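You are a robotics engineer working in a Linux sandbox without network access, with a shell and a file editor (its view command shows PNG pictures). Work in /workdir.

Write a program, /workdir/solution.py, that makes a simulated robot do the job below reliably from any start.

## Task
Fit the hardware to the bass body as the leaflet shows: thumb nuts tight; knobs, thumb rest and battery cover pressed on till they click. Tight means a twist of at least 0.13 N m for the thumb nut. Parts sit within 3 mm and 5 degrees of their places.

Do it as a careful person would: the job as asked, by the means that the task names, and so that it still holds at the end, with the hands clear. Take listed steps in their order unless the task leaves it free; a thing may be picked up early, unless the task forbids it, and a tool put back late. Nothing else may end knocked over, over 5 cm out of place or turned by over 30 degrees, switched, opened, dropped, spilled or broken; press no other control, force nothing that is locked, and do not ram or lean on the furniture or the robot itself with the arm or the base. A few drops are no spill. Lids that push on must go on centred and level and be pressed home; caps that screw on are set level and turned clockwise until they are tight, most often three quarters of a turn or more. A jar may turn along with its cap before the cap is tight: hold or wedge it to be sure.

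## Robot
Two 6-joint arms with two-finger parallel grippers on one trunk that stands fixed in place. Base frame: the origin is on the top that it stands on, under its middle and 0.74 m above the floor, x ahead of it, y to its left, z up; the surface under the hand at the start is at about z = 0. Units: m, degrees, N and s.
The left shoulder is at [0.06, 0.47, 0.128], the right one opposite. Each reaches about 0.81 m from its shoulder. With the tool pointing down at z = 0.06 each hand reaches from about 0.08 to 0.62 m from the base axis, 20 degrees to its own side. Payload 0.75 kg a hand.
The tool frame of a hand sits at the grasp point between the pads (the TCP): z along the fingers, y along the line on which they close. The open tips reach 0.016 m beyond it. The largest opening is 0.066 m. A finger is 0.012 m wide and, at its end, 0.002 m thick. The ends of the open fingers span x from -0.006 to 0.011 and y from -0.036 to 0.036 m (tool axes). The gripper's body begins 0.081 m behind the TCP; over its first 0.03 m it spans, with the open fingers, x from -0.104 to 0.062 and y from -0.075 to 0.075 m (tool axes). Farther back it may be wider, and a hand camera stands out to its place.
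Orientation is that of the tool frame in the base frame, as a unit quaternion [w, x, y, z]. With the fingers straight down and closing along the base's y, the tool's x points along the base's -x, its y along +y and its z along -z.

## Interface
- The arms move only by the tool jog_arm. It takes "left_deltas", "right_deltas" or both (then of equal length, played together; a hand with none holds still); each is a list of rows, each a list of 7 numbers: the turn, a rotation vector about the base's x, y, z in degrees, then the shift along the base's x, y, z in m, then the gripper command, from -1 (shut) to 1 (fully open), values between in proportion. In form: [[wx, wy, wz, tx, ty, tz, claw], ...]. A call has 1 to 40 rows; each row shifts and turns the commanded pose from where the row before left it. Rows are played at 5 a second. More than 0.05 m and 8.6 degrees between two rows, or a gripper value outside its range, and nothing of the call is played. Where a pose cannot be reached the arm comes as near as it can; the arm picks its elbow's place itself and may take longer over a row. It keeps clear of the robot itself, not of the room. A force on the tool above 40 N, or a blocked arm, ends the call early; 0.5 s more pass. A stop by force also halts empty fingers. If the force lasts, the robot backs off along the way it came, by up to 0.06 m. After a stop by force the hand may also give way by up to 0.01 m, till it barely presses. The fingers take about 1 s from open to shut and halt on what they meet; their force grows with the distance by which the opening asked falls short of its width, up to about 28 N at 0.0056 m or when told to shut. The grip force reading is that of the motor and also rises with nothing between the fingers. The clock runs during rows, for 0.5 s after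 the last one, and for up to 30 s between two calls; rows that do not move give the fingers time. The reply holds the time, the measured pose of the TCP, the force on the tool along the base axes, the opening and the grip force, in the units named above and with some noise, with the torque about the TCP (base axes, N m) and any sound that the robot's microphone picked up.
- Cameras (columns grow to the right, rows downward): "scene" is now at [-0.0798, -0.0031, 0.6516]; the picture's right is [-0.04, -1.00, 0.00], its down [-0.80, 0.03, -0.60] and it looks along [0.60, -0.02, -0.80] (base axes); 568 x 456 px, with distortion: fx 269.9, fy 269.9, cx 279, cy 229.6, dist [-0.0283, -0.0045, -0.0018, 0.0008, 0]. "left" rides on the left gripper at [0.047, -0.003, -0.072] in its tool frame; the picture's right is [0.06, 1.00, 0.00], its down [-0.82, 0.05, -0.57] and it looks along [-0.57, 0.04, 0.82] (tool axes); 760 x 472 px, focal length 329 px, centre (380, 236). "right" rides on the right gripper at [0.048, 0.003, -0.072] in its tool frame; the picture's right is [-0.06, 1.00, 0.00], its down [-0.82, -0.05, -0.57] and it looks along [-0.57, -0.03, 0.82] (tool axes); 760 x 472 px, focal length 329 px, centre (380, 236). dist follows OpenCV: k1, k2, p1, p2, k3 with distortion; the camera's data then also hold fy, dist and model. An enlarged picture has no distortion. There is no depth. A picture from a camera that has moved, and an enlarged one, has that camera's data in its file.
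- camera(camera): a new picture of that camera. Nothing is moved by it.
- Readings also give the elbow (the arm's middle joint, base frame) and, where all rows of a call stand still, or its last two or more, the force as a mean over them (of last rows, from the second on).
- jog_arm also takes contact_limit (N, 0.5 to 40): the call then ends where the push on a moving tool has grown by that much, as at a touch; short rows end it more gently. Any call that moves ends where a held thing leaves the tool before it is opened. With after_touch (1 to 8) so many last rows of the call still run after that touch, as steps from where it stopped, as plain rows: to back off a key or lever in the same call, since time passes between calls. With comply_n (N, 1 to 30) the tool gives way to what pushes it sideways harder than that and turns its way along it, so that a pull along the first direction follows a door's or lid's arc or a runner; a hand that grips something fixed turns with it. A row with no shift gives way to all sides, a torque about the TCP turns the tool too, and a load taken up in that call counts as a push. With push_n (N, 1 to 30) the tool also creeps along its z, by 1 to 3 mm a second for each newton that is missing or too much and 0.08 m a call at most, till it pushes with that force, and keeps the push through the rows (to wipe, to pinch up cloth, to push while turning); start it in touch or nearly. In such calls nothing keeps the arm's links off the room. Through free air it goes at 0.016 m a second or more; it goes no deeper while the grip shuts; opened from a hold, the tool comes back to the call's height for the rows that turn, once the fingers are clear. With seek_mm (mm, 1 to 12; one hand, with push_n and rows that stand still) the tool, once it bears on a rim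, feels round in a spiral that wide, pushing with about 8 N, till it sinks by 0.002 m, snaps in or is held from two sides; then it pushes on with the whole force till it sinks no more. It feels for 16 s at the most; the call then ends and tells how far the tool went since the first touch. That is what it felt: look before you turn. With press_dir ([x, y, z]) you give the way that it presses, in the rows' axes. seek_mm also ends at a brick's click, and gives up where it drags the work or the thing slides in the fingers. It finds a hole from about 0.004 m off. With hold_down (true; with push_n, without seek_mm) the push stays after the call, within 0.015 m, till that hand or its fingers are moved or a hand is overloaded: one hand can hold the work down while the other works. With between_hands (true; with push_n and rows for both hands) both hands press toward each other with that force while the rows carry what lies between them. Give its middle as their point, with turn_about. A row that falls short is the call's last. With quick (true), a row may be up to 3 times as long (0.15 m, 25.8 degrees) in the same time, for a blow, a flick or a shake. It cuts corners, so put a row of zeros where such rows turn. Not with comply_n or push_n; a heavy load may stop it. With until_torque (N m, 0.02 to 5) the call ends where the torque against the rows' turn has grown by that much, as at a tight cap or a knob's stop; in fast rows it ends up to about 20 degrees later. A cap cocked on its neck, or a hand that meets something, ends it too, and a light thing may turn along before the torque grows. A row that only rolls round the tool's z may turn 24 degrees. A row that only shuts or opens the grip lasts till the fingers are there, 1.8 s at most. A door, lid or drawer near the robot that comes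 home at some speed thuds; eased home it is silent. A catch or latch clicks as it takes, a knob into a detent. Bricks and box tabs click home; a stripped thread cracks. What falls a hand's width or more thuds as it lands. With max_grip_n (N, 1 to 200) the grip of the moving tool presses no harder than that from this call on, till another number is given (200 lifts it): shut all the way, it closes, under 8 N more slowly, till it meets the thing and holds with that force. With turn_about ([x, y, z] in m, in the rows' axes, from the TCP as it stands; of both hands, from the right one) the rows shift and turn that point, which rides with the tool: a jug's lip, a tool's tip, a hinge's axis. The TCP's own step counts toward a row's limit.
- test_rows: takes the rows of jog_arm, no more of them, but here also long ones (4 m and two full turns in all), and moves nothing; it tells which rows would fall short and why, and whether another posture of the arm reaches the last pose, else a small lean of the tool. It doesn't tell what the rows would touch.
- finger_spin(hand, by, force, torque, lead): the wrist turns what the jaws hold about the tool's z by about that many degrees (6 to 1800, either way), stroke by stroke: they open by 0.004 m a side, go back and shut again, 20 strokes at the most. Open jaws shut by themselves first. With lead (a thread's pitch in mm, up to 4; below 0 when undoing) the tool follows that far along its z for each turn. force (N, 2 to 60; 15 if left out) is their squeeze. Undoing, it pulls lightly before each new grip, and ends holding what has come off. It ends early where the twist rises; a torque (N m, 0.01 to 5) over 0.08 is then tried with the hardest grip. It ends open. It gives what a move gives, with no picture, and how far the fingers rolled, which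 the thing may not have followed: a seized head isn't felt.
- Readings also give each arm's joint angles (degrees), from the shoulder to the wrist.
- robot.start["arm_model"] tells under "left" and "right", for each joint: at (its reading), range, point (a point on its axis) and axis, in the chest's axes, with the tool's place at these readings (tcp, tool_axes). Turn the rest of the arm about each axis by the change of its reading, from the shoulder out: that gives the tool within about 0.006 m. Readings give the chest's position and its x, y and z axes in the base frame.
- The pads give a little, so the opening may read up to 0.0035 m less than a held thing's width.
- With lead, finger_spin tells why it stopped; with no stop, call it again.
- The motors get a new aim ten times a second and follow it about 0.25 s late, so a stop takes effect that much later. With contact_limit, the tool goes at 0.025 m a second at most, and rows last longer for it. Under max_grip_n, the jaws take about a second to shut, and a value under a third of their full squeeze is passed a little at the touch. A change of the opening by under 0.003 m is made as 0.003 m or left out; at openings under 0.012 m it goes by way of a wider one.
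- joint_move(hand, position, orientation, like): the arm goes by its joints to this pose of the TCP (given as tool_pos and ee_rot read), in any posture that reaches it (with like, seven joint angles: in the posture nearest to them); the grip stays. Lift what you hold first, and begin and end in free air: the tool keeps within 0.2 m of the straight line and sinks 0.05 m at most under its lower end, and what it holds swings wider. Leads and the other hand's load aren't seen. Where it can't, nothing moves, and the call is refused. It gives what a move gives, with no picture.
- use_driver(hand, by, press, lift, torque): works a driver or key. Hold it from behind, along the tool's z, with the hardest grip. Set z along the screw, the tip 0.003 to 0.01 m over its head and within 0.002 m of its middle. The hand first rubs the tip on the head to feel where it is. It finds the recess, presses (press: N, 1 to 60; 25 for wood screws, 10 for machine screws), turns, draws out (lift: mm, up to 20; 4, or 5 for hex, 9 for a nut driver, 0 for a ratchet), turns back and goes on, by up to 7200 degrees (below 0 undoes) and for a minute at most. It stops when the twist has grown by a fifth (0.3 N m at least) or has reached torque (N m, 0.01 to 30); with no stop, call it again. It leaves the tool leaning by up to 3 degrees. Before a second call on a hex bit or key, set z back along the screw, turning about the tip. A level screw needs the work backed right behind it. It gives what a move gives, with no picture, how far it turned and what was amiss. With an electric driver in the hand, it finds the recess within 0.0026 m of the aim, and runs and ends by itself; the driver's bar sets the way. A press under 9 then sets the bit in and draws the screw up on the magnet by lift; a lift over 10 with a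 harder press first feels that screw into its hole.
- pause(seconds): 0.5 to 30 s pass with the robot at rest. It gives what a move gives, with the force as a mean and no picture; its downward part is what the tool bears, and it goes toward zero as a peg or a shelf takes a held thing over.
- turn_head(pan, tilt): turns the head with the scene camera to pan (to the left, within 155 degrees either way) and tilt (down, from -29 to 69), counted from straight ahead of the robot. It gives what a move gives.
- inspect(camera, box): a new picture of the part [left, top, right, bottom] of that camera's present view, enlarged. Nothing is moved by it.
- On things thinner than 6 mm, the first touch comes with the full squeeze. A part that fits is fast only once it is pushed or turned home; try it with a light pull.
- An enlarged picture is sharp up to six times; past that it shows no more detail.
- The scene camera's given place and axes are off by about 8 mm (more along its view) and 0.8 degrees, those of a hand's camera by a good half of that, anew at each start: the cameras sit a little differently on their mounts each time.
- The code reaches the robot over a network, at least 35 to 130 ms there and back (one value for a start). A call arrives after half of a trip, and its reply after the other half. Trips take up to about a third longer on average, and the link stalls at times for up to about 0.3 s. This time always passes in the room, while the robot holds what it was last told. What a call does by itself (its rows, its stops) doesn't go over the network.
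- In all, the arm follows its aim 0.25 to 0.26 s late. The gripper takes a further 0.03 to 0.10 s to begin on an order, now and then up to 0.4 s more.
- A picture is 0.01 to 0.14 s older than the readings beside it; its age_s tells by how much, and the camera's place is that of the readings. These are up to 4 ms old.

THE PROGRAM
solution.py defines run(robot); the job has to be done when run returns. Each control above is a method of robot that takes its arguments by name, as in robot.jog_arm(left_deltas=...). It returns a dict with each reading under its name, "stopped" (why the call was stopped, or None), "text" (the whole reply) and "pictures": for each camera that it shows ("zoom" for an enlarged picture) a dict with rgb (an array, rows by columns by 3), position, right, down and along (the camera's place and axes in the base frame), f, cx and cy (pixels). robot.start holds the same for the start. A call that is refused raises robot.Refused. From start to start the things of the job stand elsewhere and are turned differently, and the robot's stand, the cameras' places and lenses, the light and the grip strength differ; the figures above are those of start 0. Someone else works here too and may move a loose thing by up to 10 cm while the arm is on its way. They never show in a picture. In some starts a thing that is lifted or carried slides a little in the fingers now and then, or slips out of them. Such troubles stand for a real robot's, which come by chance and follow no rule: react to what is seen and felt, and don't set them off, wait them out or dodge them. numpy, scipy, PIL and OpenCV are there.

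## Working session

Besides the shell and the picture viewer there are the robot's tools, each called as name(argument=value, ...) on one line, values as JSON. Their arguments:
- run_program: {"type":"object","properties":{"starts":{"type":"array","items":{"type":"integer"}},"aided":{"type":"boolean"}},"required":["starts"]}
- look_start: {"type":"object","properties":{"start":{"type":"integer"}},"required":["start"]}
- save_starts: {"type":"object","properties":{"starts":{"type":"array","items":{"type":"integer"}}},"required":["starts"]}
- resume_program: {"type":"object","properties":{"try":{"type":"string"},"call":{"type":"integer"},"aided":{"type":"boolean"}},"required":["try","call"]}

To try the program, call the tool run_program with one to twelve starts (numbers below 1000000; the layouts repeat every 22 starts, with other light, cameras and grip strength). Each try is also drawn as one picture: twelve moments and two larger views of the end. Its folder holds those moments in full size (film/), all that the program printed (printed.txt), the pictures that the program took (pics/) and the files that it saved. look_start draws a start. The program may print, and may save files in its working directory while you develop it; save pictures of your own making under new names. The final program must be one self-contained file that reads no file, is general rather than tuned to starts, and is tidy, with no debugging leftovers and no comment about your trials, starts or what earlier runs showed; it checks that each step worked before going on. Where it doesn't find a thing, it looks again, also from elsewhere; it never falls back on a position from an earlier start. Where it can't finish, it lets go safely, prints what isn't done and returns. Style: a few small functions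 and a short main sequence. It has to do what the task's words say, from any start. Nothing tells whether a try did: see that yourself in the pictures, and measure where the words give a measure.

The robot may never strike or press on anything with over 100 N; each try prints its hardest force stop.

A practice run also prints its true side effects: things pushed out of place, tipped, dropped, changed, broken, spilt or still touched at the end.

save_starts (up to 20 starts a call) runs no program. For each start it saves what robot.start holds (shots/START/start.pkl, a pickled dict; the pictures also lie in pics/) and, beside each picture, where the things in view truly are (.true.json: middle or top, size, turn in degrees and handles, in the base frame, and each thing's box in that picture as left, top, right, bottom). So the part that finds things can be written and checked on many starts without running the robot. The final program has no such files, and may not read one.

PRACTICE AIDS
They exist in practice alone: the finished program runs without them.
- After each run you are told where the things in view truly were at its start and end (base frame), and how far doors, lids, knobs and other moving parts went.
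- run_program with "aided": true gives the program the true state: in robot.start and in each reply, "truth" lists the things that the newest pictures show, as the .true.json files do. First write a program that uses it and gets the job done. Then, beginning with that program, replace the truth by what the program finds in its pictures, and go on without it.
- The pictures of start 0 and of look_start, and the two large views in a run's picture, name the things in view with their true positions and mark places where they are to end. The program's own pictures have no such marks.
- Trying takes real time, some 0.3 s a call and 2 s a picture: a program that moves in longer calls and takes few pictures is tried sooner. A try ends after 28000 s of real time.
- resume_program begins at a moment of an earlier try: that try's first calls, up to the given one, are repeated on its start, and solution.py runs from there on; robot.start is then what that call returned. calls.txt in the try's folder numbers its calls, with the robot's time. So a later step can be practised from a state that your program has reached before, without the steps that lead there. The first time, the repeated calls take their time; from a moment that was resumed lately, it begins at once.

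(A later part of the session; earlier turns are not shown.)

```bash
cd /workdir && cat src/i_bench.py src/j_handle.py
```

```text
# ---------------------------------------------------------------- the bench

HEAD_TILT, WHOLE_TABLE = 58, (20, 80, 548, 355)
SEARCH_ORDER = ["pickup", "control plate", "bridge plate", "preamp", "battery", "battery cover", "thumb rest", "knob",
                "thumb nut", "saddle"]


def note(*words):
    pass


def snap(*words, **more):
    pass


def checkpoint(*words):
    pass


class Bench:
    """What is known of the table: the room, the body and every part."""

    def __init__(self, robot):
        self.robot = robot
        self.arms = [Arm(robot, hand) for hand in SHOULDERS]
        self.parts, self.working, self.last_seen, self.body_in_doubt = [], None, None, False
        self.table = self.leaflet = self.body = self.grain = self.scene_pose = None

    def relief(self, without=None):
        return Relief(self.table, self.leaflet, self.body, [part for part in self.parts if part is not without])

    def travel(self, arm, goal):
        """Moves a hand and its load through free air, as near to the goal as is safe; the other hand parks first."""
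        if self.working not in (None, arm):
            self.park()
        self.working = arm
        relief, load = self.relief(arm.held), finger_points(arm.claw if arm.held is None else arm.opening)
        if arm.held is not None:
            load = np.vstack([load, carry(arm.grip, bulk_points(arm.held.kind))])
        goal = within_reach(arm, raised(goal, np.clip(8 - relief.above(goal, load), 0, 25)))
        path = plan_route(relief, arm, goal, load)
        if path is None:
            arm.mishaps.append(goal)
            raise Trouble("no clear way for the arm")
        arm.follow(path)

    def park(self):
        if self.working is not None:
            self.travel(self.working, parking_pose(self.working))
        self.working = None

    def scene(self, box, zoom):
        """The scene camera's view of a box of its picture, joined from enlarged tiles."""
        shape = self.robot.start["pictures"]["scene"]["rgb"].shape
        size = np.array(shape[1::-1]) / zoom
        counts = np.maximum(np.ceil((np.subtract(box[2:], box[:2]) - 0.1 * size) / (0.9 * size)), 1).astype(int)
        middles = [(box[i] + box[i + 2]) / 2 + (np.arange(counts[i]) - (counts[i] - 1) / 2) * 0.9 * size[i]
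                   for i in (0, 1)]
        tiles = [enlarge(self.robot, "scene", (x, y), shape, zoom) for y in middles[1] for x in middles[0]]
        return join_tiles(tiles, picture_pose(tiles[0]) if self.scene_pose is None else self.scene_pose)

    def scene_of(self, points, zoom):
        plain = View(self.robot.start["pictures"]["scene"], self.scene_pose)
        pixels = plain.project(points)
        return self.scene(np.r_[pixels.min(0), pixels.max(0)], zoom)

    def hide_fixtures(self, view):
        """Leaves only the bare table unhidden."""
        right, left, far = self.table
        view.hidden |= ~silhouette(view, loop(far + 20, left - right - 16, 0, 0, far / 2 - 18, (left + right) / 2))
        view.hide([LEAFLET], self.leaflet, 3)
        view.hide(ROBOT_FEET, np.eye(4), 5)
        walls = [np.array([(*corner, z) for corner in side for z in (0, -BODY_TOP)])
                 for side in zip(BODY_RIM, np.roll(BODY_RIM, 1, 0))]
        view.hide(walls, self.body, 3)
        top = view.project(carry(self.body, np.insert(BODY_RIM, 2, 0, axis=1)))
        cv2.fillPoly(view.hidden, [top.astype(np.int32)], 1)

    def move_body(self, pose):
        """Notes the body's new pose; what lies on it has gone along."""
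        body = upright(*pose[:2, 3], BODY_TOP, yaw_of(pose))
        for part in self.parts:
            if part.place is not None:
                part.pose = body @ part.place
        self.body = body

    def hide_parts(self, view, body, but=None):
        """Marks the known parts as hidden; with but, only those that may stand in front of that one."""
        poses = {part: part.pose if part.place is None else body @ part.place for part in self.parts}
        poses.update({arm.held: arm.tool @ arm.grip for arm in self.arms if arm.held})
        tops = {part: carry(pose, part.kind.points)[:, 2].max() for part, pose in poses.items()}
        for part, pose in poses.items():
            if part is not but and tops[part] > tops.get(but, 0) - 2:
                view.hide(part.kind.shape.solids, pose, 1.5)

    def sight_body(self, arm):
        """The body's pose as this arm has it just here, and the picture that shows it."""
        picture, body = arm.look().picture, self.body
        for searched in (False, True):
            view = arm.view(picture)
            self.hide_parts(view, body)
            view.hide(STUDS, body, 2)
            assumed = view.pose
            patches = self.grain.place_camera(view, body, spread((0.25, 0.25, 1.5), 3))
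            note("  body", patches, gap(assumed @ inverse(view.pose) @ body, self.body))
            if patches >= 15:
                body = assumed @ inverse(view.pose) @ body
                self.move_body(body)
                return body, picture
            view.pose = assumed
            if not searched:
                body = self.grain.search(view, body)
        snap("nobody", view, [(BODY, self.body)])
        self.body_in_doubt = True
        raise Trouble("the body is not where it was")

    def lose(self, part, point):
        self.parts.remove(part)
        self.last_seen = point


def parking_pose(arm):
    return upright(300, arm.shoulder[1], 280) @ FINGERS_DOWN


def survey(bench):
    """Finds the body, the leaflet and the table's edges; returns the view of the whole table."""
    for arm in bench.arms:
        arm.jump(parking_pose(arm))
    bench.robot.turn_head(pan=0, tilt=HEAD_TILT)
    view = bench.scene(WHOLE_TABLE, 3)
    body = find_body(view)
    bench.scene_pose, bench.body = levelled(view.pose, body.pose)
    close = bench.scene_of(carry(bench.body, np.insert(BODY_RIM * 0.9, 2, 0, axis=1)), 5)
    body = refine(close, BODY, bench.body, spread(1, 10), 1.5)
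    if body.support < 0.6:
        raise Trouble("the body was not found")
    bench.grain = Grain(close, body.pose)
    bench.scene_pose, bench.body = levelled(close.pose, body.pose)
    view.pose = bench.scene_pose
    bench.leaflet = find_leaflet(view).pose
    view.hide([LEAFLET], bench.leaflet, 3)
    bench.table = find_table(view)
    return view


def list_parts(bench, view):
    """Lists the parts that the scene camera's view shows on the table."""
    view.pose = bench.scene_pose
    bench.hide_fixtures(view)
    maps = colour_maps(view)
    for kind in sorted(KINDS, key=lambda kind: SEARCH_ORDER.index(kind.name)):
        for score, pose in find_kind(view, kind, len(kind.places), maps):
            bench.parts.append(Part(kind, upright(*pose[:2, 3], 0, yaw_of(pose))))
            taken = silhouette(view, carry(pose, kind.points), 2)
            view.hidden[taken] = 1
            for colour in maps.values():
                colour[taken] = 0
            note("found", kind.name, score, pose[:2, 3])


# ---------------------------------------------------------------- calibration

def fit_fingers(arm, view):
    """Where the finger wedges are seen, in the tool frame that the camera's given place implies."""
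    view.pose, shape = arm.mount, Shape(fingers(arm.opening))
    view.hidden[:] = 1
    view.hidden[:400, 120:-120] = 0
    starts = [pose for z in range(-15, 16, 3) for pose in search(view, shape, [upright(z=z)], 13, 1, 2)]
    return max((refine(view, shape, np.eye(4), spread(0.45, 5), 1.5, start=pose) for pose in starts),
               key=lambda fit: fit.strength)


def viewpoints(bench, arm, count):
    """Tool poses in varied postures from which the hand's camera looks at the body from well above it."""
    bearing = np.arctan2(*(bench.body[:2, 3] - arm.shoulder[:2])[::-1])
    tools = []
    for x, y, roll, out, side, distance in product((-20, 50, 120), (-50, 0, 50), (-75, -35, 0, 35, 75), (-12, 0, 22),
                                                   (-18, 0, 18), (200, 250)):
        tool = (upright(yaw=bearing) @ twist(np.r_[side * DEG, -out * DEG, 0, 0, 0, 0]) @ upright(yaw=roll * DEG)
                @ FINGERS_DOWN)
        tool[:3, 3] = carry(bench.body, (x, y, 0)) - carry(tool @ arm.eye, (0, -0.2 * distance, distance))
        tools.append(tool)
    tools = np.array(tools)
    joints = arm.solve(tools)
    usable = ((arm.room_to_move(joints) > 6 * DEG) & ((tools @ arm.eye)[:, 2, 2] < -0.62) & (tools[:, 2, 3] > 125)
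              & (bench.relief().clearance(arm, joints, finger_points(FULL_OPENING)) > 50))
    tools, joints = tools[usable], joints[usable] * [2, 1.5, 1.5, 1, 1, 0.7]
    chosen = [np.linalg.norm(joints - joints.mean(0), axis=1).argmin()]
    while len(chosen) < count:
        chosen.append(np.linalg.norm(joints[:, None] - joints[chosen], axis=2).min(1).argmax())
    return tools[chosen[:1] + sorted(chosen[1:], key=lambda index: joints[index, 5])]


def adjust(bench, sightings, body, eyes):
    """Fits each arm's joint offsets, shoulder and camera, and the body's place, to the sightings of the body."""
    doubts = np.r_[np.full(6, 2.5 * DEG), 0.7, 0.7, 2, spread(0.4, (0.4, 0.4, 0.8))]

    def misses(values):
        bench.body = moved(body, np.r_[0, 0, values[:3] * [1 * DEG, 12, 12], 0])
        for arm, own in zip(bench.arms, values[3:].reshape(2, -1) * doubts):
            arm.offsets, arm.shoulder = own[:6], arm.nominal_shoulder + own[6:9]
            arm.eye = twist(own[9:]) @ eyes.get(arm, arm.mount)
        return np.concatenate([values] + [
            gap(bench.body @ camera, forward(arm.shoulder, read + arm.offsets)[0] @ arm.eye) / spread(0.12, 0.6)
            for arm, read, camera in sightings])

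    return misses(optimize.least_squares(misses, np.zeros(3 + 2 * len(doubts)), loss="soft_l1", f_scale=2).x)


def calibrate(bench):
    """Learns where each hand and its camera truly are for given readings."""
    body, sightings, eyes = bench.body, [], {}
    for arm in bench.arms:
        best = Fit(np.eye(4))
        for tool in viewpoints(bench, arm, 8):
            bench.travel(arm, tool)
            view = arm.look()
            if best.support < 0.85:
                seen = fit_fingers(arm, View(view.picture, arm.mount))
                best = max(best, seen, key=lambda fit: fit.strength)
                eyes[arm] = arm.eye = inverse(best.pose) @ arm.mount
                view = arm.view(view.picture)
            view.hide(STUDS, bench.body, 5)
            patches = bench.grain.place_camera(view, bench.body, spread(5, 25), True)
            if patches >= 30:
                sightings.append((arm, arm.read, inverse(bench.body) @ view.pose))
                residual = adjust(bench, sightings, body, eyes)
            note("cal", arm.hand, patches, best.support, np.std(residual[33:]))
        if sum(sighting[0] is arm for sighting in sightings) < 4:
            raise Trouble(f"the {arm.hand} hand's camera did not see the body")
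    bench.park()
    shift = bench.body @ inverse(body)
    bench.scene_pose, bench.leaflet = shift @ bench.scene_pose, shift @ bench.leaflet


# ---------------------------------------------------------------- handling parts

SHOULDER_BULGE = 120  # a part nearer to a shoulder's axis than this is drawn out as it is lifted


def close_view(arm, kind, pose, picture=None, most=3.5):
    """A view from the hand's camera, enlarged so that the part fills about half of it."""
    plain = View(arm.robot.start["pictures"][arm.hand], arm.tool @ arm.eye)
    pixels = plain.project(carry(pose, kind.points))
    zoom = min((0.55 * np.array(plain.rgb.shape[1::-1]) / np.ptp(pixels, axis=0)).min(), most)
    if zoom > 1.3:
        return arm.look(carry(pose, kind.middle), zoom)
    return arm.look() if picture is None else arm.view(picture)


def sight_loose(bench, arm, part, pose):
    """Looks for a loose part near a pose, from close by, and notes where it lies."""
    kind = part.kind
    view = close_view(arm, kind, pose, most=2)
    bench.hide_parts(view, bench.body, but=part)
    yaws = np.arange(-9, 9.1, 150 / kind.size.max()) * DEG if kind.ways or abs(pose[2, 2]) < 0.9 else [0]
    poses = [moved(pose, np.r_[0, 0, yaw, 0, 0, z]) for yaw in yaws for z in (0, -5, 5)]
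    starts = search(view, kind.shape, poses, 12 + kind.size.max() / 4, 1 if kind.size.max() < WIDEST_GRASP else 1.5, 6)
    fits = [refine(view, kind.shape, start, spread((0.6, 0.6, 3), 4), 2) for start in starts]
    best = max(fits, key=lambda fit: fit.quality).pose
    fits += [refine(view, kind.shape, view.slid(best, rise), spread((0.6, 0.6, 3), (4, 4, 1)), 2) for rise in (-6, -3, 3, 6)]
    fit = max(fits, key=lambda fit: fit.quality)
    snap("part", view, [(kind.shape, fit.pose)])
    note("  sight", kind.name, fit.support, fit.strength, fit.seen, gap(fit.pose, pose))
    if fit.support < 0.55 or (fit.seen < 0.4 and fit.length < 150):
        bench.lose(part, pose[:3, 3])
        raise Trouble(f"the {kind.name} is not where it was")
    part.pose = moved(pose, gap(fit.pose, pose) * [0, 0, 1, 1, 1, 1])


def sight_held(arm, picture=None, height=100.0):
    """Measures how the held part lies in the fingers, where it may have slid; height is that above its place."""
    kind, pose, axes = arm.held.kind, arm.tool @ arm.grip, arm.tool[:3, :3]
    shape, view = kind.showing(height), close_view(arm, kind, pose, picture)
    fit = refine(view, shape, pose, spread(1, (1.5, 0.5, 1)), 1.5, axes)
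    pivot = arm.tool @ pose_of(None, TIPS)
    slides = [pivot @ twist(np.r_[0, tilt * DEG, 0, x, 0, z]) @ inverse(pivot) @ pose
              for tilt in (0, -6, 6) for x in (0, -3, 3) for z in (0, -3, 3, 6)]
    slid = max((refine(view, shape, pose, spread((1.5, 6, 1.5), (4, 0.5, 4)), 1.5, axes, start) for start in slides),
               key=lambda fit: fit.support)
    note("  held", fit.support, slid.support, fit.seen, gap(inverse(arm.tool) @ fit.pose, arm.grip), gap(inverse(arm.tool) @ slid.pose, arm.grip))
    fit = slid if slid.support > fit.support + 0.05 else fit
    snap("held", view, [(shape, fit.pose)])
    if fit.support < 0.4:
        raise Trouble(f"the {kind.name} does not lie in the fingers as it should")
    arm.grip = inverse(arm.tool) @ fit.pose


def close_on(arm, tool):
    """Lowers the open fingers to a pose and shuts them with the full grip."""
    for _ in range(2):
        arm.glide(tool, 4)
        note("  down", gap(tool, arm.tool))
        if gap(tool, arm.tool)[5] > -1.4:
            break
    if norm(gap(tool, arm.tool)[3:]) > 4:
        raise Trouble("the hand does not get there")
    arm.set_opening(0, max_grip_n=200)


def take(bench, part, leg):
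    """Looks at the part from close by, grips it and lifts it a little."""
    arm, grasp, kind = leg.arm, leg.grasp, part.kind
    tool = leg.start @ grasp.tool
    over_top = (carry(leg.start, kind.points)[:, 2].max() - carry(tool, TIPS)[2]) / np.cos(lean_of(tool))
    bench.travel(arm, backed_off(tool, over_top + 25))
    if arm.claw < grasp.opening - 5:
        arm.set_opening(grasp.opening)
    sight_loose(bench, arm, part, leg.start)
    tool = part.pose @ grasp.tool
    if norm(gap(part.pose, leg.start)[3:]) > 10:
        raise Trouble(f"the {kind.name} has been moved")
    arm.claw = grasp.opening
    note("  settle", arm.settle(backed_off(tool, min(over_top, 12) + 4), 1.0))
    close_on(arm, tool)
    note("  grip", arm.opening, grasp.width, arm.reply[arm.hand + "_gripper_force"], gap(tool, arm.tool))
    if not -5 < arm.opening - grasp.width < 2:
        bench.lose(part, part.pose[:3, 3])
        arm.set_opening(grasp.opening)
        raise Trouble(f"the fingers missed the {kind.name}")
    arm.held, arm.grip = part, inverse(arm.tool) @ part.pose
    arm.grip[1, 3] += carry(inverse(grasp.tool), kind.middle)[1] - carry(arm.grip, kind.middle)[1]
    nearest = min(carry(part.pose, kind.points)[:, :2] - arm.shoulder[:2], key=norm)
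    outward = np.r_[0, 0, 0, nearest * max(SHOULDER_BULGE / norm(nearest) - 1, 0), 0]
    part.pose = moved(part.pose, outward)
    arm.glide(raised(moved(arm.tool, outward), 12), 3)


def let_go(arm, opening):
    arm.set_opening(opening)
    arm.held = None
    arm.glide(within_reach(arm, backed_off(arm.tool, 25)))


def set_down(bench, arm, goal, opening):
    """Sets the held part down in a pose on a free spot."""
    part = arm.held
    bench.travel(arm, raised(goal, 20) @ inverse(arm.grip))
    sight_held(arm)
    arm.settle(raised(goal, 5) @ inverse(arm.grip), 1.5)
    arm.push(3, 6)
    note("  laid", gap(arm.tool @ arm.grip, goal))
    part.pose = moved(goal, gap(arm.tool @ arm.grip, goal) * [0, 0, 1, 1, 1, 0])
    let_go(arm, opening)
```

```bash
cd /workdir && cat src/k_fitting.py src/l_search.py src/m_main.py
```

```text
# ---------------------------------------------------------------- fitting parts

NUDGES = [(0, 0), (0, 0), (0.6, 0), (-0.6, 0), (0, 0.6), (0, -0.6), (1.1, 0), (-1.1, 0)]
NUT_STROKE, NUT_OPENING = 160 * DEG, 29.0
SNUG_TORQUE, TIGHT_TORQUE = 0.1, 0.2


def plate_under(bench, kind):
    return next((part for part in bench.parts if part.kind.name == kind.plate), None)


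def seat_of(bench, kind, place):
    """The part's place in the body's frame, allowing for the way in which its plate lies."""
    plate = plate_under(bench, kind)
    return place if plate is None else plate.place @ inverse(plate.kind.places[0]) @ place


def sight_seat(bench, arm, kind, place):
    """The pose of a place as this arm has it just here, and the picture that shows it."""
    body, picture = bench.sight_body(arm)
    plate = plate_under(bench, kind)
    if plate is not None:
        view = arm.view(picture)
        bench.hide_parts(view, body, but=plate)
        fit = refine(view, plate.kind.shape, body @ plate.place, spread((0.05, 0.05, 0.2), (0.5, 0.5, 0.1)), 1)
        snap("plate", view, [(plate.kind.shape, fit.pose)])
        note("  plate", fit.support, fit.length, gap(inverse(body) @ fit.pose, plate.place), gap(plate.place, plate.kind.places[0]))
        if fit.support > 0.5:
            plate.place = moved(plate.place, gap(inverse(body) @ fit.pose, plate.place) * [0, 0, 1, 1, 1, 0])
    return body @ seat_of(bench, kind, place), picture


def standing_proud(kind, pose):
    """The height of the highest corner of a part's foot, its pose being given in the frame of its place."""
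    return carry(pose, kind.points[kind.points[:, 2] < kind.shape.solids[0][:, 2].min() + 0.1] * [1, 1, 0])[:, 2].max()


def insert(bench, arm, place):
    """Lowers the held part into its place, trying a little to each side where it lands on the rim."""
    kind = arm.held.kind
    bench.travel(arm, raised(bench.body @ place, kind.travel + 22) @ inverse(arm.grip))
    seat, picture = sight_seat(bench, arm, kind, place)
    sight_held(arm, picture)
    if bench.relief(arm.held).above(raised(seat, kind.entered - 1) @ inverse(arm.grip), finger_points(arm.opening)) < 0:
        raise Trouble(f"the {kind.name} lies too deep in the fingers")
    for nudge in NUDGES:
        arm.settle(raised(seat, kind.travel + 3) @ inverse(arm.grip), 1.2)
        seat, _ = sight_seat(bench, arm, kind, place)
        aim = moved(raised(seat, kind.travel + 2.5), np.r_[0, 0, 0, arm.tool[:2, :2] @ nudge, 0])
        miss = gap(aim @ inverse(arm.grip), arm.tool)
        if norm(miss[3:5]) > 0.4 or abs(miss[5]) > 2.5:
            miss = arm.settle(aim @ inverse(arm.grip), 0.4, 8)
        note("  aimed", nudge, miss)
        arm.push(3, 5)
        height = gap(arm.tool @ arm.grip, seat)[5]
        note("  pushed", gap(arm.tool @ arm.grip, seat), arm.reply[arm.hand + "_contact_force"])
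        if height < kind.travel - 2.5 and kind.fixing == "lay":
            arm.push(6, 2 + int(height / 2))
        seat, picture = sight_seat(bench, arm, kind, place)
        sight_held(arm, picture, gap(arm.tool @ arm.grip, seat)[5])
        height = standing_proud(kind, inverse(seat) @ arm.tool @ arm.grip)
        note("  IN" if height < kind.entered else "  OUT", height, gap(arm.tool @ arm.grip, seat))
        if height < kind.entered:
            return seat
        arm.glide(raised(arm.tool, kind.travel + 6 - gap(arm.tool @ arm.grip, seat)[5]), 4)
        sight_held(arm)
    raise Trouble(f"the {kind.name} does not go in")


def sight_fitted(bench, part, place):
    """Checks that a part lies at its place; returns how far it stands proud."""
    kind, arm = part.kind, bench.working or look_over(bench, carry(bench.body @ place, part.kind.middle), 150)
    body, picture = bench.sight_body(arm)
    seat = body @ seat_of(bench, kind, place)
    view = close_view(arm, kind, seat, picture)
    bench.hide_parts(view, body, but=part)
    fit = max((refine(view, kind.showing(height), raised(seat, height), spread((2, 2, 1), (0.6, 0.6, 2)), 1.5)
               for height in np.arange(0, kind.travel + 2, 2)), key=lambda fit: fit.quality)
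    snap("fitted", view, [(kind.showing(0), fit.pose)])
    note("  fitted", kind.name, fit.support, fit.seen, gap(fit.pose, seat))
    if fit.support < 0.5 or norm(gap(fit.pose, seat)[3:5]) > 2.5:
        bench.lose(part, seat[:3, 3])
        raise Trouble(f"the {kind.name} is not at its place")
    part.place = moved(seat_of(bench, kind, place), gap(inverse(body) @ fit.pose, inverse(body) @ seat) * [0, 0, 1, 1, 1, 0])
    return gap(fit.pose, seat)[5]


def handiest(bench, tools, costs, load, without=None):
    """The arm, and the one of the tool poses, that is easiest to work with and clear of everything."""
    relief, rated = bench.relief(without), []
    for arm in bench.arms:
        own, joints = strain(arm, tools, 12)
        own += costs + 0.7 * (arm is not bench.working) + np.abs(joints[:, 5] - arm.joints[5]) / 10
        own[relief.clearance(arm, joints, load) < 0.7] = np.inf
        rated.append((own.min(), arm, tools[own.argmin()]))
    cost, arm, tool = min(rated, key=lambda entry: entry[0])
    if not np.isfinite(cost):
        raise Trouble("no hand gets there")
    return arm, tool


def press(bench, part, place, force):
    """Presses a part down with shut fingertips; returns whether it clicked and how far it then stood proud."""
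    kind = part.kind
    tools = np.array([tool_at(carry(bench.body @ part.place, kind.pad) + 3 * UP, yaw * DEG, lean * DEG)
                      for yaw in range(0, 360, 15) for lean in (0, 6, -6, 12, -12, 20, -20, 30, -30, 40, -40)])
    costs = lean_of(tools) / DEG / 10 + bench.relief().lack_of_grain(tools)
    arm, tool = handiest(bench, tools, costs, finger_points(6), part)
    in_place = inverse(bench.body @ seat_of(bench, kind, place)) @ raised(tool, -3)
    bench.travel(arm, raised(tool, max(kind.travel, 15) + 10))
    seat, _ = sight_seat(bench, arm, kind, place)
    arm.claw, clicks = 0, arm.clicks
    note("  over", arm.settle(raised(seat @ in_place, kind.travel + 3), 1.0))
    arm.push(4, 4 + int(kind.travel / 2))
    note("  touch", gap(arm.tool, seat @ in_place))
    arm.push(force, 8)
    note("  pressed", arm.clicks - clicks, gap(arm.tool, seat @ in_place), arm.reply[arm.hand + "_contact_force"])
    seat, _ = sight_seat(bench, arm, kind, place)
    height = gap(arm.tool, seat @ in_place)[5]
    note("  tips", gap(arm.tool, seat @ in_place))
    arm.glide(within_reach(arm, raised(arm.tool, 12 + max(-carry(place, kind.pad)[2], 0))), 5)
    arm.claw = FULL_OPENING
    arm.glide(within_reach(arm, raised(arm.tool, 15)))
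    return arm.clicks > clicks, height


def free_roll(bench, arm, part):
    """The range through which the last joint can turn from where it is, with the hand clear of everything."""
    rolls = np.linspace(-NUT_STROKE, NUT_STROKE, 33)
    joints = np.c_[np.tile(arm.joints[:5], (len(rolls), 1)), rolls + arm.offsets[5]]
    blocked = rolls[bench.relief(part).above(forward(arm.shoulder, joints)[0], HAND_POINTS) < 6]
    return (max(blocked[blocked < arm.read[5]] + 10 * DEG, default=-NUT_STROKE),
            min(blocked[blocked > arm.read[5]] - 10 * DEG, default=NUT_STROKE))


def nut_grip(seat, foot):
    """Where the tool belongs to turn a nut whose foot is so high above its seat."""
    return carry(seat, (0, 0, max(foot + 5.5, 9) + TIPS[2]))


def grips_nut(arm):
    return 17 < arm.opening < 22.5


def regrip(bench, arm, part, place, roll):
    """Turns the open fingers back round the nut and shuts them again; returns False if the hand has strayed."""
    seat, _ = sight_seat(bench, arm, part.kind, place)
    goal = nut_grip(seat, part.foot)
    note("  after", goal - arm.tool[:3, 3])
    if carry(inverse(seat) @ arm.tool, TIPS)[2] < 7.5:
        return False
    arm.claw = NUT_OPENING
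    arm.roll(roll, wait=3)
    miss = goal - arm.tool[:3, 3]
    note("  regrip", np.r_[0, 0, 0, 0.7 * miss])
    if max(norm(miss[:2]), abs(miss[2])) > 3.5:
        return False
    arm.claw = 0
    arm.play([np.r_[0.5 * np.cross(arm.tool[:3, 2], -seat[:3, 2]), 0.6 * miss]] + [np.zeros(6)] * 4)
    return grips_nut(arm)


def run_down(bench, arm, part, place, strokes):
    """Turns the gripped nut down its stud by up to so many strokes; returns whether it has come to bear."""
    first, last = free_roll(bench, arm, part)
    note("  roll", first / DEG, last / DEG)
    arm.relax()
    for stroke in range(strokes):
        if stroke and not regrip(bench, arm, part, place, first):
            break
        roll = arm.read[5]
        free = part.foot > 0.6 + (last - roll) / (2 * np.pi) * NUT_PITCH
        snug = arm.roll(last, (23.5 if free else 8.1) * DEG, until_torque=SNUG_TORQUE, max_grip_n=18 if free else 200)
        part.foot -= (arm.read[5] - roll) / (2 * np.pi) * NUT_PITCH
        note("  stroke", part.foot, arm.opening, arm.reply[arm.hand + "_ft_torque"], arm.read[5] / DEG, snug)
        if snug:
            return True
    return False


def grip_nut(bench, part, place):
    """Comes down on a nut that stands on its stud and grips it, with room left to turn it."""
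    point = nut_grip(bench.body @ place, part.foot)
    tools = np.array([upright(*point, yaw * DEG) @ FINGERS_DOWN for yaw in range(0, 360, 10)])
    ahead = tools[:, None] @ np.array([upright(yaw=roll) for roll in (0.4, 0.8, 1.2)])
    relief = bench.relief(part)
    costs = 3.0 * (relief.above(ahead, HAND_POINTS).min(1) < 6) + relief.lack_of_grain(tools)
    arm, tool = handiest(bench, tools, costs, finger_points(NUT_OPENING), part)
    tool = tool @ upright(yaw=min(90 * DEG - arm.solve(tool)[5], 0))
    bench.travel(arm, raised(tool, 25))
    tool[:3, 3] = nut_grip(sight_seat(bench, arm, part.kind, place)[0], part.foot)
    arm.claw = NUT_OPENING + 3
    note("  settle", arm.settle(raised(tool, 9), 0.8))
    close_on(arm, tool)
    note("  grip", arm.opening, gap(tool, arm.tool))
    if not grips_nut(arm):
        raise Trouble("the fingers missed the thumb nut")
    return arm


def wind_up(arm):
    """Turns the gripped nut by small steps; returns whether it has borne the full twist at rest."""
    arm.relax()
    twists = []
    while len(twists) < 12 and max(twists, default=0) < TIGHT_TORQUE + 0.02 and grips_nut(arm):
        arm.play([np.r_[arm.aimed[:, 2] * 1.5 * DEG, 0, 0, 0]] + [np.zeros(6)] * 3)
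        twists.append(-arm.tool[:3, 2] @ arm.reply[arm.hand + "_ft_torque"])
    note("  tighten", max(twists) > TIGHT_TORQUE - 0.02, len(twists), np.round(twists, 2), arm.opening)
    return max(twists) > TIGHT_TORQUE - 0.02


def screw_tight(bench, part, place):
    """Screws a nut that stands on its stud down till it takes the full twist."""
    snug, tight = part.foot < 0.5, False
    for _ in range(12):
        foot = sight_fitted(bench, part, place)
        if tight and foot < 3:
            return
        part.foot = np.clip(part.foot, foot - 2.5, foot + 2.5)
        arm = grip_nut(bench, part, place)
        tight = snug and wind_up(arm)
        snug = tight or run_down(bench, arm, part, place, 12)
        let_go(arm, NUT_OPENING + 3)
    raise Trouble("the thumb nut does not get tight")


def press_home(bench, part, place):
    """Presses a part that lies at its place till it clicks, or is seen or felt to be home."""
    kind = part.kind
    height = sight_fitted(bench, part, place)
    if kind.fixing == "lay" and kind.sink < 5 and height < 1.5:
        return
    for force in (20, 30, 30) if kind.fixing == "click" else (6, 12):
        clicked, height = press(bench, part, place, force)
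        sight_fitted(bench, part, place)
        if clicked or (kind.fixing == "lay" and height < 2):
            return
    if height > 1:
        raise Trouble(f"the {kind.name} does not go home")


def put_in(bench, part, leg, place):
    """Brings the held part to its place and lets go of it there."""
    arm, kind = leg.arm, part.kind
    insert(bench, arm, min(place @ kind.turns, key=lambda turned: norm(gap(bench.body @ turned, leg.goal)[:3])))
    part.place, part.pose, arm.held = place, bench.body @ place, None
    if kind.fixing == "screw":
        run_down(bench, arm, part, place, 1)
    let_go(arm, leg.grasp.width + 8)


# ---------------------------------------------------------------- looking again for what is lost

SEARCH_RADIUS = 70


def look_over(bench, point, distance):
    """Brings a hand's camera over a point, so far from it, and returns that arm."""
    tools = np.array([upright(yaw=yaw * DEG) @ twist(np.r_[0, lean * DEG, 0, 0, 0, 0]) @ FINGERS_DOWN
                      for yaw in range(0, 360, 15) for lean in (-40, -25, -12, 0, 12, 25)])
    eye = bench.arms[0].eye
    tools[:, :3, 3] = point - tools[:, :3, :3] @ carry(eye, (0, -0.3 * distance, distance))
    slant = np.arccos(((tools @ eye)[:, 2, 3] - point[2]) / distance / np.hypot(1, 0.3) * 0.999)
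    arm, tool = handiest(bench, tools, np.abs(slant / DEG - 20) / 15, finger_points(FULL_OPENING) + 20 * UP)
    bench.travel(arm, tool)
    if arm.claw < FULL_OPENING:
        arm.set_opening(FULL_OPENING)
    return arm


def uncluttered(bench, view):
    """The view with the edges of all known things hidden."""
    bench.hide_parts(view, bench.body)
    rims = [rim for rim, _ in POCKETS]
    view.hide([side for rim in rims for side in np.stack([rim, np.roll(rim, 1, 0)], 1)] + STUDS, bench.body, 1)
    view.hide([np.insert(side, 2, z, axis=1) for side in np.stack([BODY_RIM, np.roll(BODY_RIM, 1, 0)], 1)
               for z in (-3, -BODY_TOP)], bench.body, 4)
    view.hide([LEAFLET], bench.leaflet, 3)
    return view


def resting_on(relief, view, kind, pose):
    """The pose, slid along the line of sight till the part rests on what is under it."""
    height = relief.above(pose, kind.middle + 0.98 * (kind.points - kind.middle))
    return view.slid(pose, -height) if abs(height) < 8 else pose


def examine(bench, kind, point):
    """The pose of a part that lies near a point, whichever way up, or None."""
    relief = bench.relief()
    around = relief.under(circle(2 * SEARCH_RADIUS, 0, *point[:2]) * [[[1]], [[0.5]], [[0]]]
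                          + np.r_[point[:2], 0] * [[[0]], [[0.5]], [[1]]])
    levels = [z for z in (0, BODY_TOP) if (around == z).any()] or [BODY_TOP]
    arm = look_over(bench, np.r_[point[:2], levels[-1]], 230)
    view = uncluttered(bench, arm.look())
    fits = [fit for z in levels for fit in find_any_way_up(view, kind, np.r_[point[:2], z], SEARCH_RADIUS, 2)]
    fits.sort(key=lambda fit: -fit.evidence)
    snap("examine", view, [(kind.shape, fit.pose) for fit in fits[:3]], half=200, size=500)
    tried = []
    for fit in fits:
        middle = carry(fit.pose, kind.middle)
        if fit.support < 0.5 or len(tried) == 2 or any(norm(middle[:2] - other[:2]) < 20 for other in tried):
            continue
        tried.append(middle)
        view = uncluttered(bench, close_view(look_over(bench, middle, 150), kind, fit.pose, most=2))
        level = np.r_[middle[:2], carry(fit.pose, kind.points)[:, 2].min()]
        flat = find_any_way_up(view, kind, level, 14, 1)[0]
        close = find_leaning(view, kind, flat)
        snap("close", view, [(kind.shape, close.pose)])
        note("  examine", kind.name, fit.support, fit.length, flat.support, close.support, close.seen, close.pose, tilt_of(close.pose) / DEG)
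        if close.support > 0.62 and close.seen > 0.5:
            return resting_on(relief, view, kind, squared(kind, close.pose) if close is flat else close.pose)
    return None


def squared(kind, pose):
    """The pose turned exactly into the way of resting that it is nearest to, if it is near one."""
    up = pose[2, :3]
    nearest = np.rint(up) if kind.ways or abs(up[2]) > 0.7 else up * [1, 1, 0] / norm(up[:2])
    if norm(up - nearest) > 7 * DEG:
        return pose
    pivot = pose_of(None, kind.middle)
    return pose @ pivot @ pose_of(turn(np.cross(up, nearest))) @ inverse(pivot)


def look_again(bench):
    """A new view of the whole table, by which the body's place is brought up to date."""
    bench.park()
    view = bench.scene(WHOLE_TABLE, 3)
    masked = View(view.picture, view.pose)
    body = bench.grain.search(masked, bench.body, 110)
    note("  again", gap(body, bench.body))
    if norm(gap(body, bench.body) / spread(2, 4)) > 1:
        bench.move_body(body)
    bench.body_in_doubt = False
    return view


def hints(bench, kind):
    """Points around which to look for a lost part, the likeliest first."""
    last = bench.body[:3, 3] if bench.last_seen is None else bench.last_seen
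    if bench.last_seen is not None and bench.relief().under(last) > 0:
        yield last
    view = look_again(bench)
    bench.hide_fixtures(view)
    bench.hide_parts(view, bench.body)
    maps = colour_maps(view)
    yield from (pose[:3, 3] for _, pose in find_kind(view, kind, 2, maps))
    yield last
    yield from (view.cast(pixel, 8) for pixel in seeds(view, kind, maps, 3))
    right, left, far = bench.table
    grid = lattice((60, far - 50), (right + 50, left - 50), (0, 0), pitch=1.5 * SEARCH_RADIUS)
    yield from sorted(grid, key=lambda point: norm(point[:2] - last[:2]))


def locate(bench, kind):
    """Searches the table and the body for a part that is not on the bench's list, and adds it."""
    for point in hints(bench, kind):
        try:
            pose = examine(bench, kind, point)
        except Trouble as trouble:
            note("  skipped", trouble)
            continue
        if pose is not None:
            bench.parts.append(Part(kind, pose))
            bench.last_seen = None
            return bench.parts[-1]
    return None


# ---------------------------------------------------------------- the job

ATTEMPTS = 16


def lies_at(part, seat):
    """Whether a part stands in or on its place."""
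    kind = part.kind
    miss = min((gap(part.pose @ turned, seat) for turned in kind.turns), key=lambda miss: norm(miss[:3]))
    return (norm(miss[3:5]) < 2.5 and miss[5] < kind.entered and norm(miss[:2]) < 6 * DEG
            and (abs(miss[2]) < 4 * DEG or not kind.ways))


def next_part(bench, kind, place):
    """The loose part of a kind that is to go to a place next."""
    loose = [part for part in bench.parts if part.kind is kind and part.place is None]
    if loose and bench.last_seen is None:
        return min(loose, key=lambda part: norm(gap(part.pose, bench.body @ place)[3:]))
    part = locate(bench, kind)
    if part is not None and lies_at(part, bench.body @ seat_of(bench, kind, place)):
        part.place = place
    return part


def holds(arm):
    return arm.held is not None and arm.opening > arm.held.kind.size.min() - 6


def recover(bench, leg):
    """After a step that failed: puts back what the hand still holds, clears it away and takes stock."""
    arm = bench.working
    if arm is not None:
        arm.mishaps.append(arm.tool)
        arm.call("pause", seconds=1)
        if holds(arm):
            try:
                arm.glide(within_reach(arm, raised(arm.tool, 20)), 4)
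                set_down(bench, arm, arm.held.pose, leg.grasp.opening)
            except Trouble as trouble:
                note("NOT PUT BACK", trouble)
        if holds(arm):
            arm.push(3, 25)
        if arm.held is not None:
            bench.lose(arm.held, carry(arm.tool, TIPS))
        let_go(arm, arm.opening + 10 * (arm.claw == 0))
        bench.park()
        arm.jump(parking_pose(arm))
    if bench.body_in_doubt:
        look_again(bench)


def fill(bench, kind, place):
    """Fits a part to one place, by as many legs and attempts as it takes; returns whether that is done."""
    part = leg = None
    for arm in bench.arms:
        arm.mishaps = []
    for _ in range(ATTEMPTS):
        try:
            if part not in bench.parts:
                part = next_part(bench, kind, place)
            if part is None:
                return False
            if part.place is None:
                leg = Planner(bench.relief(part), bench.arms, part).next_leg(bench.body @ seat_of(bench, kind, place))
                note("LEG", kind.name, leg.arm.hand, leg.grasp.width, lean_of(leg.goal @ leg.grasp.tool) / DEG, leg.final, leg.start, leg.goal, leg.cost)
                take(bench, part, leg)
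                if not leg.final:
                    set_down(bench, leg.arm, leg.goal, leg.grasp.opening)
                    continue
                put_in(bench, part, leg, place)
            (screw_tight if kind.fixing == "screw" else press_home)(bench, part, place)
            return True
        except Trouble as trouble:
            note("TROUBLE", kind.name, trouble)
            recover(bench, leg)
    return False


def run(robot):
    bench = Bench(robot)
    steps = [(kind, place) for kind in KINDS for place in kind.places]
    try:
        view = survey(bench)
        calibrate(bench)
        list_parts(bench, view)
        while steps and checkpoint(bench, 19 - len(steps)) is None and fill(bench, *steps[0]):
            steps.pop(0)
        bench.park()
    except Trouble as trouble:
        print(f"Stopped: {trouble}")
    print("Not fitted: " + ", ".join(kind.name for kind, _ in steps) if steps else "All parts are fitted.")
```

```bash
cd /workdir && cat dev/harness.py dev/rep.py dev/build.py dev/ed.py dev/raw.py dev/snaps.sh dev/tplan.py
```

```text
import sys; sys.path.insert(0,'/workdir/dev')
from dv import *
import dv,traceback,copy
class Proxy:
    def __init__(s,robot): s.r=robot; s.start=robot.start; s.Refused=robot.Refused; s.n=0; s.t=0; s.log=[]; s.truth=robot.start.get('truth'); s.keep=True
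    def __getattr__(s,n):
        if n.startswith('__'): raise AttributeError(n)
        f=getattr(s.r,n)
        def g(**k):
            s.n+=1; r=f(**k); s.t=r.get('time',s.t); s.last=r
            if r.get('truth'): s.truth=r['truth']
            q=dict(r); q['pictures']={c:{a:b for a,b in p.items() if a!='rgb'} for c,p in r.get('pictures',{}).items()}; s.log.append((n,k,q))
            extra={a:b for a,b in r.items() if a not in ('text','pictures','truth','time','stopped','chest position','chest axes','head pan, tilt') and not a.startswith(('left_','right_')) and 'joints allow' not in a and not a.startswith(('stopped in','hardest press'))}
            if n not in('inspect','camera') and (r.get('stopped') or extra): note('   >',n,(r.get('stopped') or '').split(';')[0],str(extra or '').replace('approached as far as the arm can','')[:170])
            return r
        return g
    def __getstate__(s): return dict(start=s.start,n=s.n,t=s.t)
    def __setstate__(s,d): s.__dict__.update(d)
RB=None; LOG=None
def fmt(w):
    if isinstance(w,(float,np.floating)): return '%.2f'%w
    if isinstance(w,np.ndarray) and w.shape==(6,): return sh(w)
    if isinstance(w,np.ndarray) and w.shape==(4,4): return '(%.1f %.1f %.1f %.1f°)'%(*w[:3,3],yaw_of(w)/DEG)
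    return str(w)
def note(*w): LOG.write(f'{RB.n} {RB.t:.0f}s '+' '.join(fmt(x) for x in w)+'\n'); LOG.flush()
def keep(name,view,*extra):
    pic={a:b for a,b in view.picture.items() if a!='rgb'}
    pickle.dump((cv2.imencode('.png',view.rgb)[1],pic,view.pose,cv2.imencode('.png',view.hidden)[1],extra),open(f'view_{RB.n:04d}_{name}.pkl','wb'))
def snap(name,view,items,**k):
    keep(name,view,[n for n,s in SHAPES.items() if s is items[0][0]],[i[1] for i in items])
    try: cv2.imwrite(f'snap_{RB.n:04d}_{name}.jpg',label(overlay(view,items,**k),f'{RB.n} {name}')[:,:,::-1],[1,93])
    except Exception as e: note('snapfail',e)
def checkpoint(bench,name):
    if not os.path.exists('ck_base.pkl'): pickle.dump((bench.grain,RB.start),open('ck_base.pkl','wb'))
    g,r=bench.grain,bench.robot; bench.grain=bench.robot=None
    for a in bench.arms: a.robot=None; a.reply={k:v for k,v in a.reply.items() if k!='pictures'}
    pickle.dump((bench,RB.n),open(f'ck_{name}.pkl','wb')); note('CK',name)
    bench.grain,bench.robot=g,r
    for a in bench.arms: a.robot=r
def restore(path):
    b,RB.n=pickle.load(open(path,'rb')); b.grain,RB.start=pickle.load(open(os.path.dirname(path)+'/ck_base.pkl','rb')); b.robot=RB
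    K={k.name:k for k in KINDS}
    for a in b.arms: a.robot=RB; a.mishaps=[]
    for p in b.parts: p.kind=K[p.kind.name]
    return b
def truth(kind,pose,r=25):
    for t in RB.truth or []:
        if NAMES.get(t['name'],t['name'])==kind.name and norm(np.array(t['centre'][:2])*1000-pose[:2,3])<r: note('  TRUTH',np.array(t['centre'])*1000,t['yaw'],t['tilt'],np.array(t['foot_top_z'])*1000)
def resume(path,first=None,last=19):
    b=restore(path); steps=[(k,p) for k in KINDS for p in k.places]
    for i in range(int(path.split('_')[-1][:-4]) if first is None else first,last):
        checkpoint(b,i)
        if not fill(b,*steps[i]): print('FAILED at',i); break
    b.park(); return b
def spy():
    f=S.sight_fitted
    def g(bench,part,place):
        try: return f(bench,part,place)
        finally: truth(part.kind,bench.body@place,8)
    S.sight_fitted=g
def main(robot,fn):
    global RB,LOG
    RB=Proxy(robot); LOG=open('log.txt','w'); S.note=note; S.snap=snap; S.checkpoint=checkpoint; spy(); t=time.time()
    try: fn(RB)
    except Exception: note(traceback.format_exc()); print(traceback.format_exc()[-700:])
    finally: pickle.dump(RB.log,open('log.pkl','wb')); print('calls',RB.n,'robot s',RB.t,'real',round(time.time()-t),'cpu',round(time.process_time()),'MB',__import__('resource').getrusage(0).ru_maxrss//1024)
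import sys,re,glob
for run in sys.argv[1:]:
  for d in sorted(glob.glob(f'/workdir/runs/{run}*')):
    L=open(d+'/log.txt').read().split('\n'); out=[]; cur=None; last=None
    for l in L:
        m=re.match(r'(\d+) (\d+)s (.*)',l)
        if not m: continue
        n,t,x=m.groups(); x=x.strip(); w=None
        if x.startswith('CK'): w=f'| {x[3:]}@{n}'
        elif x.startswith('LEG'):
            g=re.match(r'LEG (.*) (left|right) (\S+) (\S+) (True|False)',x); w=g[1][:2]+g[1][-1]+g[2][0].upper()+f'{float(g[4]):.0f}'+('' if g[5]=='True' else '~')
        elif x.startswith('OUT'): w='o'
        elif x.startswith('pressed'): w='P'+x.split()[1]
        elif x.startswith('tighten'): w='T'+x.split()[1][0]+x.split()[2].split('.')[0]
        elif x.startswith(('TROUBLE','NOT PUT')): w=f'<{n}:'+re.sub(r'stopped in row \d+ \(\w+ hand\): |; the commanded.*|the ','',x[8:])[-38:]+'>'
        elif 'leant' in x: w=f'!LEANT{n}'
        elif 'would meet' in x: w='!self'
        elif 'out of reach' in x: w='!reach'
        elif 'heard' in x and 'snap' not in x: w='!'+x.split("'heard': ")[1][:14]
        elif x.startswith('examine'): w='ex'
        if w and (w!=last or w=='o'): out.append(w)
        last=w or last
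    print(d.split('/')[-1],t+'s',' '.join(out)[:1800]+(' CRASH' if any('Traceback' in l for l in L) else ''))
import glob,sys,os
def text(): return ''.join(open(f).read() for f in sorted(glob.glob('/workdir/src/*.py')))
def load(ns=None):
    import types
    m=types.ModuleType('sol'); sys.modules['sol']=m
    for f in sorted(glob.glob('/workdir/src/*.py')): exec(compile(open(f).read(),f,'exec'),m.__dict__)
    return m
def sub(f,*pairs):
    s=open('/workdir/src/'+f).read()
    for a,b in zip(pairs[::2],pairs[1::2]):
        assert a in s,(f,a); s=s.replace(a,b)
    open('/workdir/src/'+f,'w').write(s)
def cut(f,a,b,new):
    s=open('/workdir/src/'+f).read(); i=s.index(a); j=s.index(b,i) if b else len(s); open('/workdir/src/'+f,'w').write(s[:i]+new+s[j:])
import sys,pickle,glob,numpy as np
d=glob.glob(f'/workdir/runs/{sys.argv[1]}*')[0]; L=pickle.load(open(d+'/log.pkl','rb')); h=sys.argv[2]; off=int(sys.argv[5]) if len(sys.argv)>5 else 0
for i in range(int(sys.argv[3]),int(sys.argv[4])+1):
    n,k,r=L[i-1-off]
    if n in('camera','inspect'): print(i,n); continue
    rows=np.array(k.get(h+'_deltas',[[0]*7])); o={a:b for a,b in k.items() if 'deltas' not in a and a not in('position','orientation','hand')}
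    print(i,n[:5],len(rows),np.round(rows[:,:3].sum(0),1),np.round(rows[:,3:6].sum(0)*1000,1),round(rows[-1,6],2),o or '','->',np.round(np.array(r[h+'_tool_pos'])*1000,1),np.delete(r[h+'_joint angles'],2),r[h+'_contact_force'],r[h+'_grip_width'],(r['stopped'] or '')[:70])
#!/bin/bash
# usage: snaps.sh run cols pattern...
r=$1; c=$2; shift 2; f=""
for p in "$@"; do f="$f $(ls /workdir/runs/$r/snap_*$p*.jpg 2>/dev/null)"; done
python3 - $c $(echo $f | tr ' ' '\n' | sort -u) <<'P'
import sys,cv2; sys.path.insert(0,'/workdir/dev')
from sheet import sheet
sheet([cv2.imread(f)[:,:,::-1] for f in sys.argv[2:]],cols=int(sys.argv[1]))
P
from dv import *
class R: pass
rb=R(); rb.start=pickle.load(open('/workdir/shots/0/start.pkl','rb')); arms=[Arm(rb,h) for h in('left','right')]
K={k.name:k for k in KINDS}
if not os.path.exists('/tmp/worlds.pkl'):
    S_=pickle.load(open('/tmp/surv.pkl','rb')); W={}
    for s,(v,z,B,tr) in S_.items():
        lf=find_leaflet(v); v.hide([LEAFLET],lf.pose,3); tb=find_table(v); r,l,far=tb
        v.hidden|=~silhouette(v,loop(far+20,l-r-16,0,0,far/2-18,(l+r)/2)); v.hide(ROBOT_FEET,np.eye(4),5)
        for a,b in zip(BODY_RIM,np.roll(BODY_RIM,1,0)): v.hide([np.array([(*p,z) for p in (a,b) for z in (0,-40)])],B,3)
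        cv2.fillPoly(v.hidden,[v.project(carry(B,np.c_[BODY_RIM,0*BODY_RIM[:,0]])).astype(np.int32)],1)
        W[s]=(tb,lf.pose,B,truths(tr)+[('thumb nut',P) for _,P in find_kind(v,K['thumb nut'],4,colour_maps(v))])
    pickle.dump(W,open('/tmp/worlds.pkl','wb'))
W=pickle.load(open('/tmp/worlds.pkl','rb'))
for s,(tb,lf,B,T) in W.items():
    if sys.argv[1:] and str(s) not in sys.argv[1:]: continue
    parts=[Part(K[n],P) for n,P in T]; msg=''; t=time.time()
    for k in KINDS:
        msg+=' '+k.name[:2]+k.name[-1]+':'
        for place in k.places:
            loose=[p for p in parts if p.kind is k and p.place is None]
            if not loose: msg+='MISSING'; continue
            part=min(loose,key=lambda p:norm(p.pose[:2,3]-(B@place)[:2,3]))
            for it in range(4):
                rel=Relief(tb,lf,B,[p for p in parts if p is not part])
                try: leg=Planner(rel,arms,part).next_leg(B@place)
                except Trouble: msg+='NONE'; break
                msg+=f"{leg.arm.hand[0].upper()}{lean_of(leg.goal@leg.grasp.tool)/DEG:.0f}"+(f"o{leg.grasp.off_centre:.0f}" if leg.grasp.off_centre else "")+(f"({leg.cost:.1f})" if leg.cost>4.5 and leg.final else '')
                part.pose=leg.goal
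                if leg.final: break
            part.pose=B@place; part.place=place; msg+=','
    print(s,round(time.time()-t),np.round(B[:2,3]),round(yaw_of(B)/DEG),msg,flush=True)
print('MB',__import__('resource').getrusage(0).ru_maxrss//1024)
```

```bash
cd /workdir && python3 dev/rep.py 026 | cut -c1-1500; for s in 31 33; do echo == $s; grep -B6 "does not get there" runs/026_start$s/log.txt | cut -c1-170 | head -30; done
```

```text
026_start22 1891s | 0@45 bayL0~ bayR4 P0 | 1@97 prpL0~ prpR0 P0 | 2@146 pipL0 | 3@170 pipL0~ pipR0 | 4@204 coeR0 | 5@224 breR0 | 6@245 thtR0 TT7 | 7@339 thtR0 TT9 | 8@419 thtR0 TF12 TT12 | 9@554 thtR0 <554:thumb nut no clear way for arm> thtR0 <559:thumb nut no clear way for arm> thtR0 <564:thumb nut no clear way for arm> thtR0 <569:thumb nut no clear way for arm> thtR4~ thtR0 TT2 | 10@682 saeR0 | 11@707 saeR0 | 12@730 saeR0 | 13@753 saeR4 | 14@777 knbL0 P1 | 15@811 knbL0~ knbR0 P1 | 16@858 knbL8~ knbR0 P1 | 17@905 thtL8 P1 | 18@938 barL32~ barR4 P1
026_start27 190s | 0@45 bayL0~ bayR0 <65:battery fingers missed battery> ex <81:battery no hand can take battery> <86:battery no hand can take battery>
026_start28 2349s | 0@47 bayL0~ bayR0 P0 | 1@102 prpL0~ prpR0 P0 | 2@153 pipL0 | 3@180 pipL0 | 4@198 coeR40~ coeR0 | 5@231 breR0 | 6@254 thtR0 TT7 | 7@338 thtR0 <371:thumb nut body is not where it was> <397:thumb nut body is not where it was> <420:thumb nut body is not where it was> <444:thumb nut body is not where it was> <467:thumb nut body is not where it was> <492:thumb nut body is not where it was> <516:thumb nut body is not where it was> <541:thumb nut body is not where it was> <564:thumb nut body is not where it was> <587:thumb nut body is not where it was> <612:thumb nut body is not where it was> <637:thumb nut body is not where it was>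 TT11 | 8@676 thtR0 TT6 | 9@760 thtR16~ thtR0 TT12 | 10@865 saeR4 <865:saddle no clear way for arm> saeR4 <870:saddle no clear way for arm> saeR4 <875:saddle no clear way for arm> saeR4 <880:saddle no clear way for arm> saeR4 <885:saddle no clear way for arm> saeR4 <890:saddle no clear way for arm> saeR32~ saeR0 | 11@934 saeR24~ saeR0 | 12@979 saeR0 | 13@1002 saeR0~ saeR0 | 14@1041 knbL0 P1 | 15@1078 knbL4 P1 | 16@1113 knbL4~ knbR0 P1 | 17@1166 thtL0 P1 | 18@1202 barL0~ barR0 <1227:battery cover lies too deep in fingers> barR0 P1
026_start31 1979s | 0@45 bayL0~ bayR0 <66:battery battery is not where it was> ex bayR0 P0 | 1@124 prpL24~ prpL0 P0 | 2@171 pipL0 | 3@195 pipL0 | 4@222 coeR24~ coeL0 | 5@262 breR0 | 6@285 thtR0 TT5 | 7@373 thtR0 TT10 | 8@459 thtR0 <468:thumb nut hand does not get there> thtR0 TT5 | 9@566 thtR0 TT12 | 10@682 saeR0 | 11@704 saeR0 | 12@732 saeR0 | 13@758 saeR0 | 14@786 knbL0 P1 | 15@824 knbL0 P1 | 16@859 knbL4 P1 | 17@900 thtL0 P1 | 18@942 barL0~ barR0 P1
026_start32 2112s | 0@45 bayL0~ bayR8 P0 | 1@107 prpL0 P0 | 2@149 pipL0 | 3@175 pipL0 | 4@203 coeR0 | 5@225 breR0 | 6@250 thtR0 TT6 | 7@352 thtR0 <387:thumb nut body is not where it was> TF12 TT4 | 8@478 thtR0 TT5 | 9@568 thtR0 TT4 | 10@666 saeR0 | 11@694 saeR0 | 12@719 saeR0 o | 13@759 saeR0 | 14@789 knbL0 o P1 | 15@846 knbL0 o P1 | 16@905 knbL0~ knbR0 o P1 | 17@974 thtL0 P1 | 18@1018 barL32~ barR4 <1043:battery cover lies too deep in fingers> barR4 P1
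026_start33 2436s | 0@45 bayL8 <52:battery fingers missed battery> ex bayL16 <75:battery fingers missed battery> ex bayL24~ bayL0 P0 | 1@138 prpL0~ prpR0 P0 | 2@199 pipL0 | 3@224 pipL0 | 4@247 coeR0 | 5@270 breR0~ breL4 o | 6@332 thtR0 TT12 | 7@488 thtR0 <590:thumb nut hand does not get there> <622:thumb nut hand does not get there> TT9 | 8@672 thtR24~ thtR0 <716:humb nut thumb nut is not at its place> ex thtL0~ <859:humb nut thumb nut is not where it was> ex thtL8~ <999:humb nut thumb nut is not where it was> ex
== 31
459 956s CK 8
459 956s LEG thumb nut right 20.20 0.00 True (590.6 -287.3 0.0 -60.0°) (268.2 -102.9 45.0 -28.4°) 0.00
461 962s   sight thumb nut 0.83 0.30 1.00 [ 0.07  0.1  -0.27] [0.22 0.62 1.85]
466 975s   settle [ 0.14 -0.49  0.07] [ 2.14 -0.64  4.16]
467 976s   down [0.05 0.28 0.08] [-1.97  1.18 -5.3 ]
468 978s   down [ 0.07 -0.18  0.04] [ 1.53 -0.75  3.94]
468 978s TROUBLE thumb nut the hand does not get there
== 33
582 1096s   body 186 [ 0.08 -0.02 -0.21] [0.44 1.   0.07]
583 1096s   fitted thumb nut 0.89 1.00 [ 0.25 -0.17 -0.01] [0.19 0.05 3.19]
583 1096s   TRUTH [456. -74.  59.] 107.00 0 [51. 67.]
585 1100s   body 89 [ 0.13 -0.02  0.03] [ 0.06 -0.17  0.37]
589 1110s   settle [ 0.01 -0.05 -0.2 ] [-0.5  -0.56 -1.7 ]
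590 1112s   down [ 0.68 -0.26  0.21] [2.36 1.37 8.68]
590 1112s TROUBLE thumb nut the hand does not get there
--
616 1156s   body 186 [ 0.05  0.01 -0.37] [0.66 1.29 0.12]
617 1156s   fitted thumb nut 0.88 1.00 [0.35 0.09 0.01] [0.18 0.05 1.78]
617 1156s   TRUTH [456. -75.  58.] -2.00 0 [50. 66.]
619 1161s   body 206 [0.05 0.04 0.08] [ 0.15 -0.03  0.58]
621 1166s   settle [ 0.11 -0.16  0.03] [-0.15 -0.75  0.64]
622 1168s   down [ 0.36 -0.12 -0.  ] [-0.03  0.63  4.53]
622 1168s TROUBLE thumb nut the hand does not get there
```

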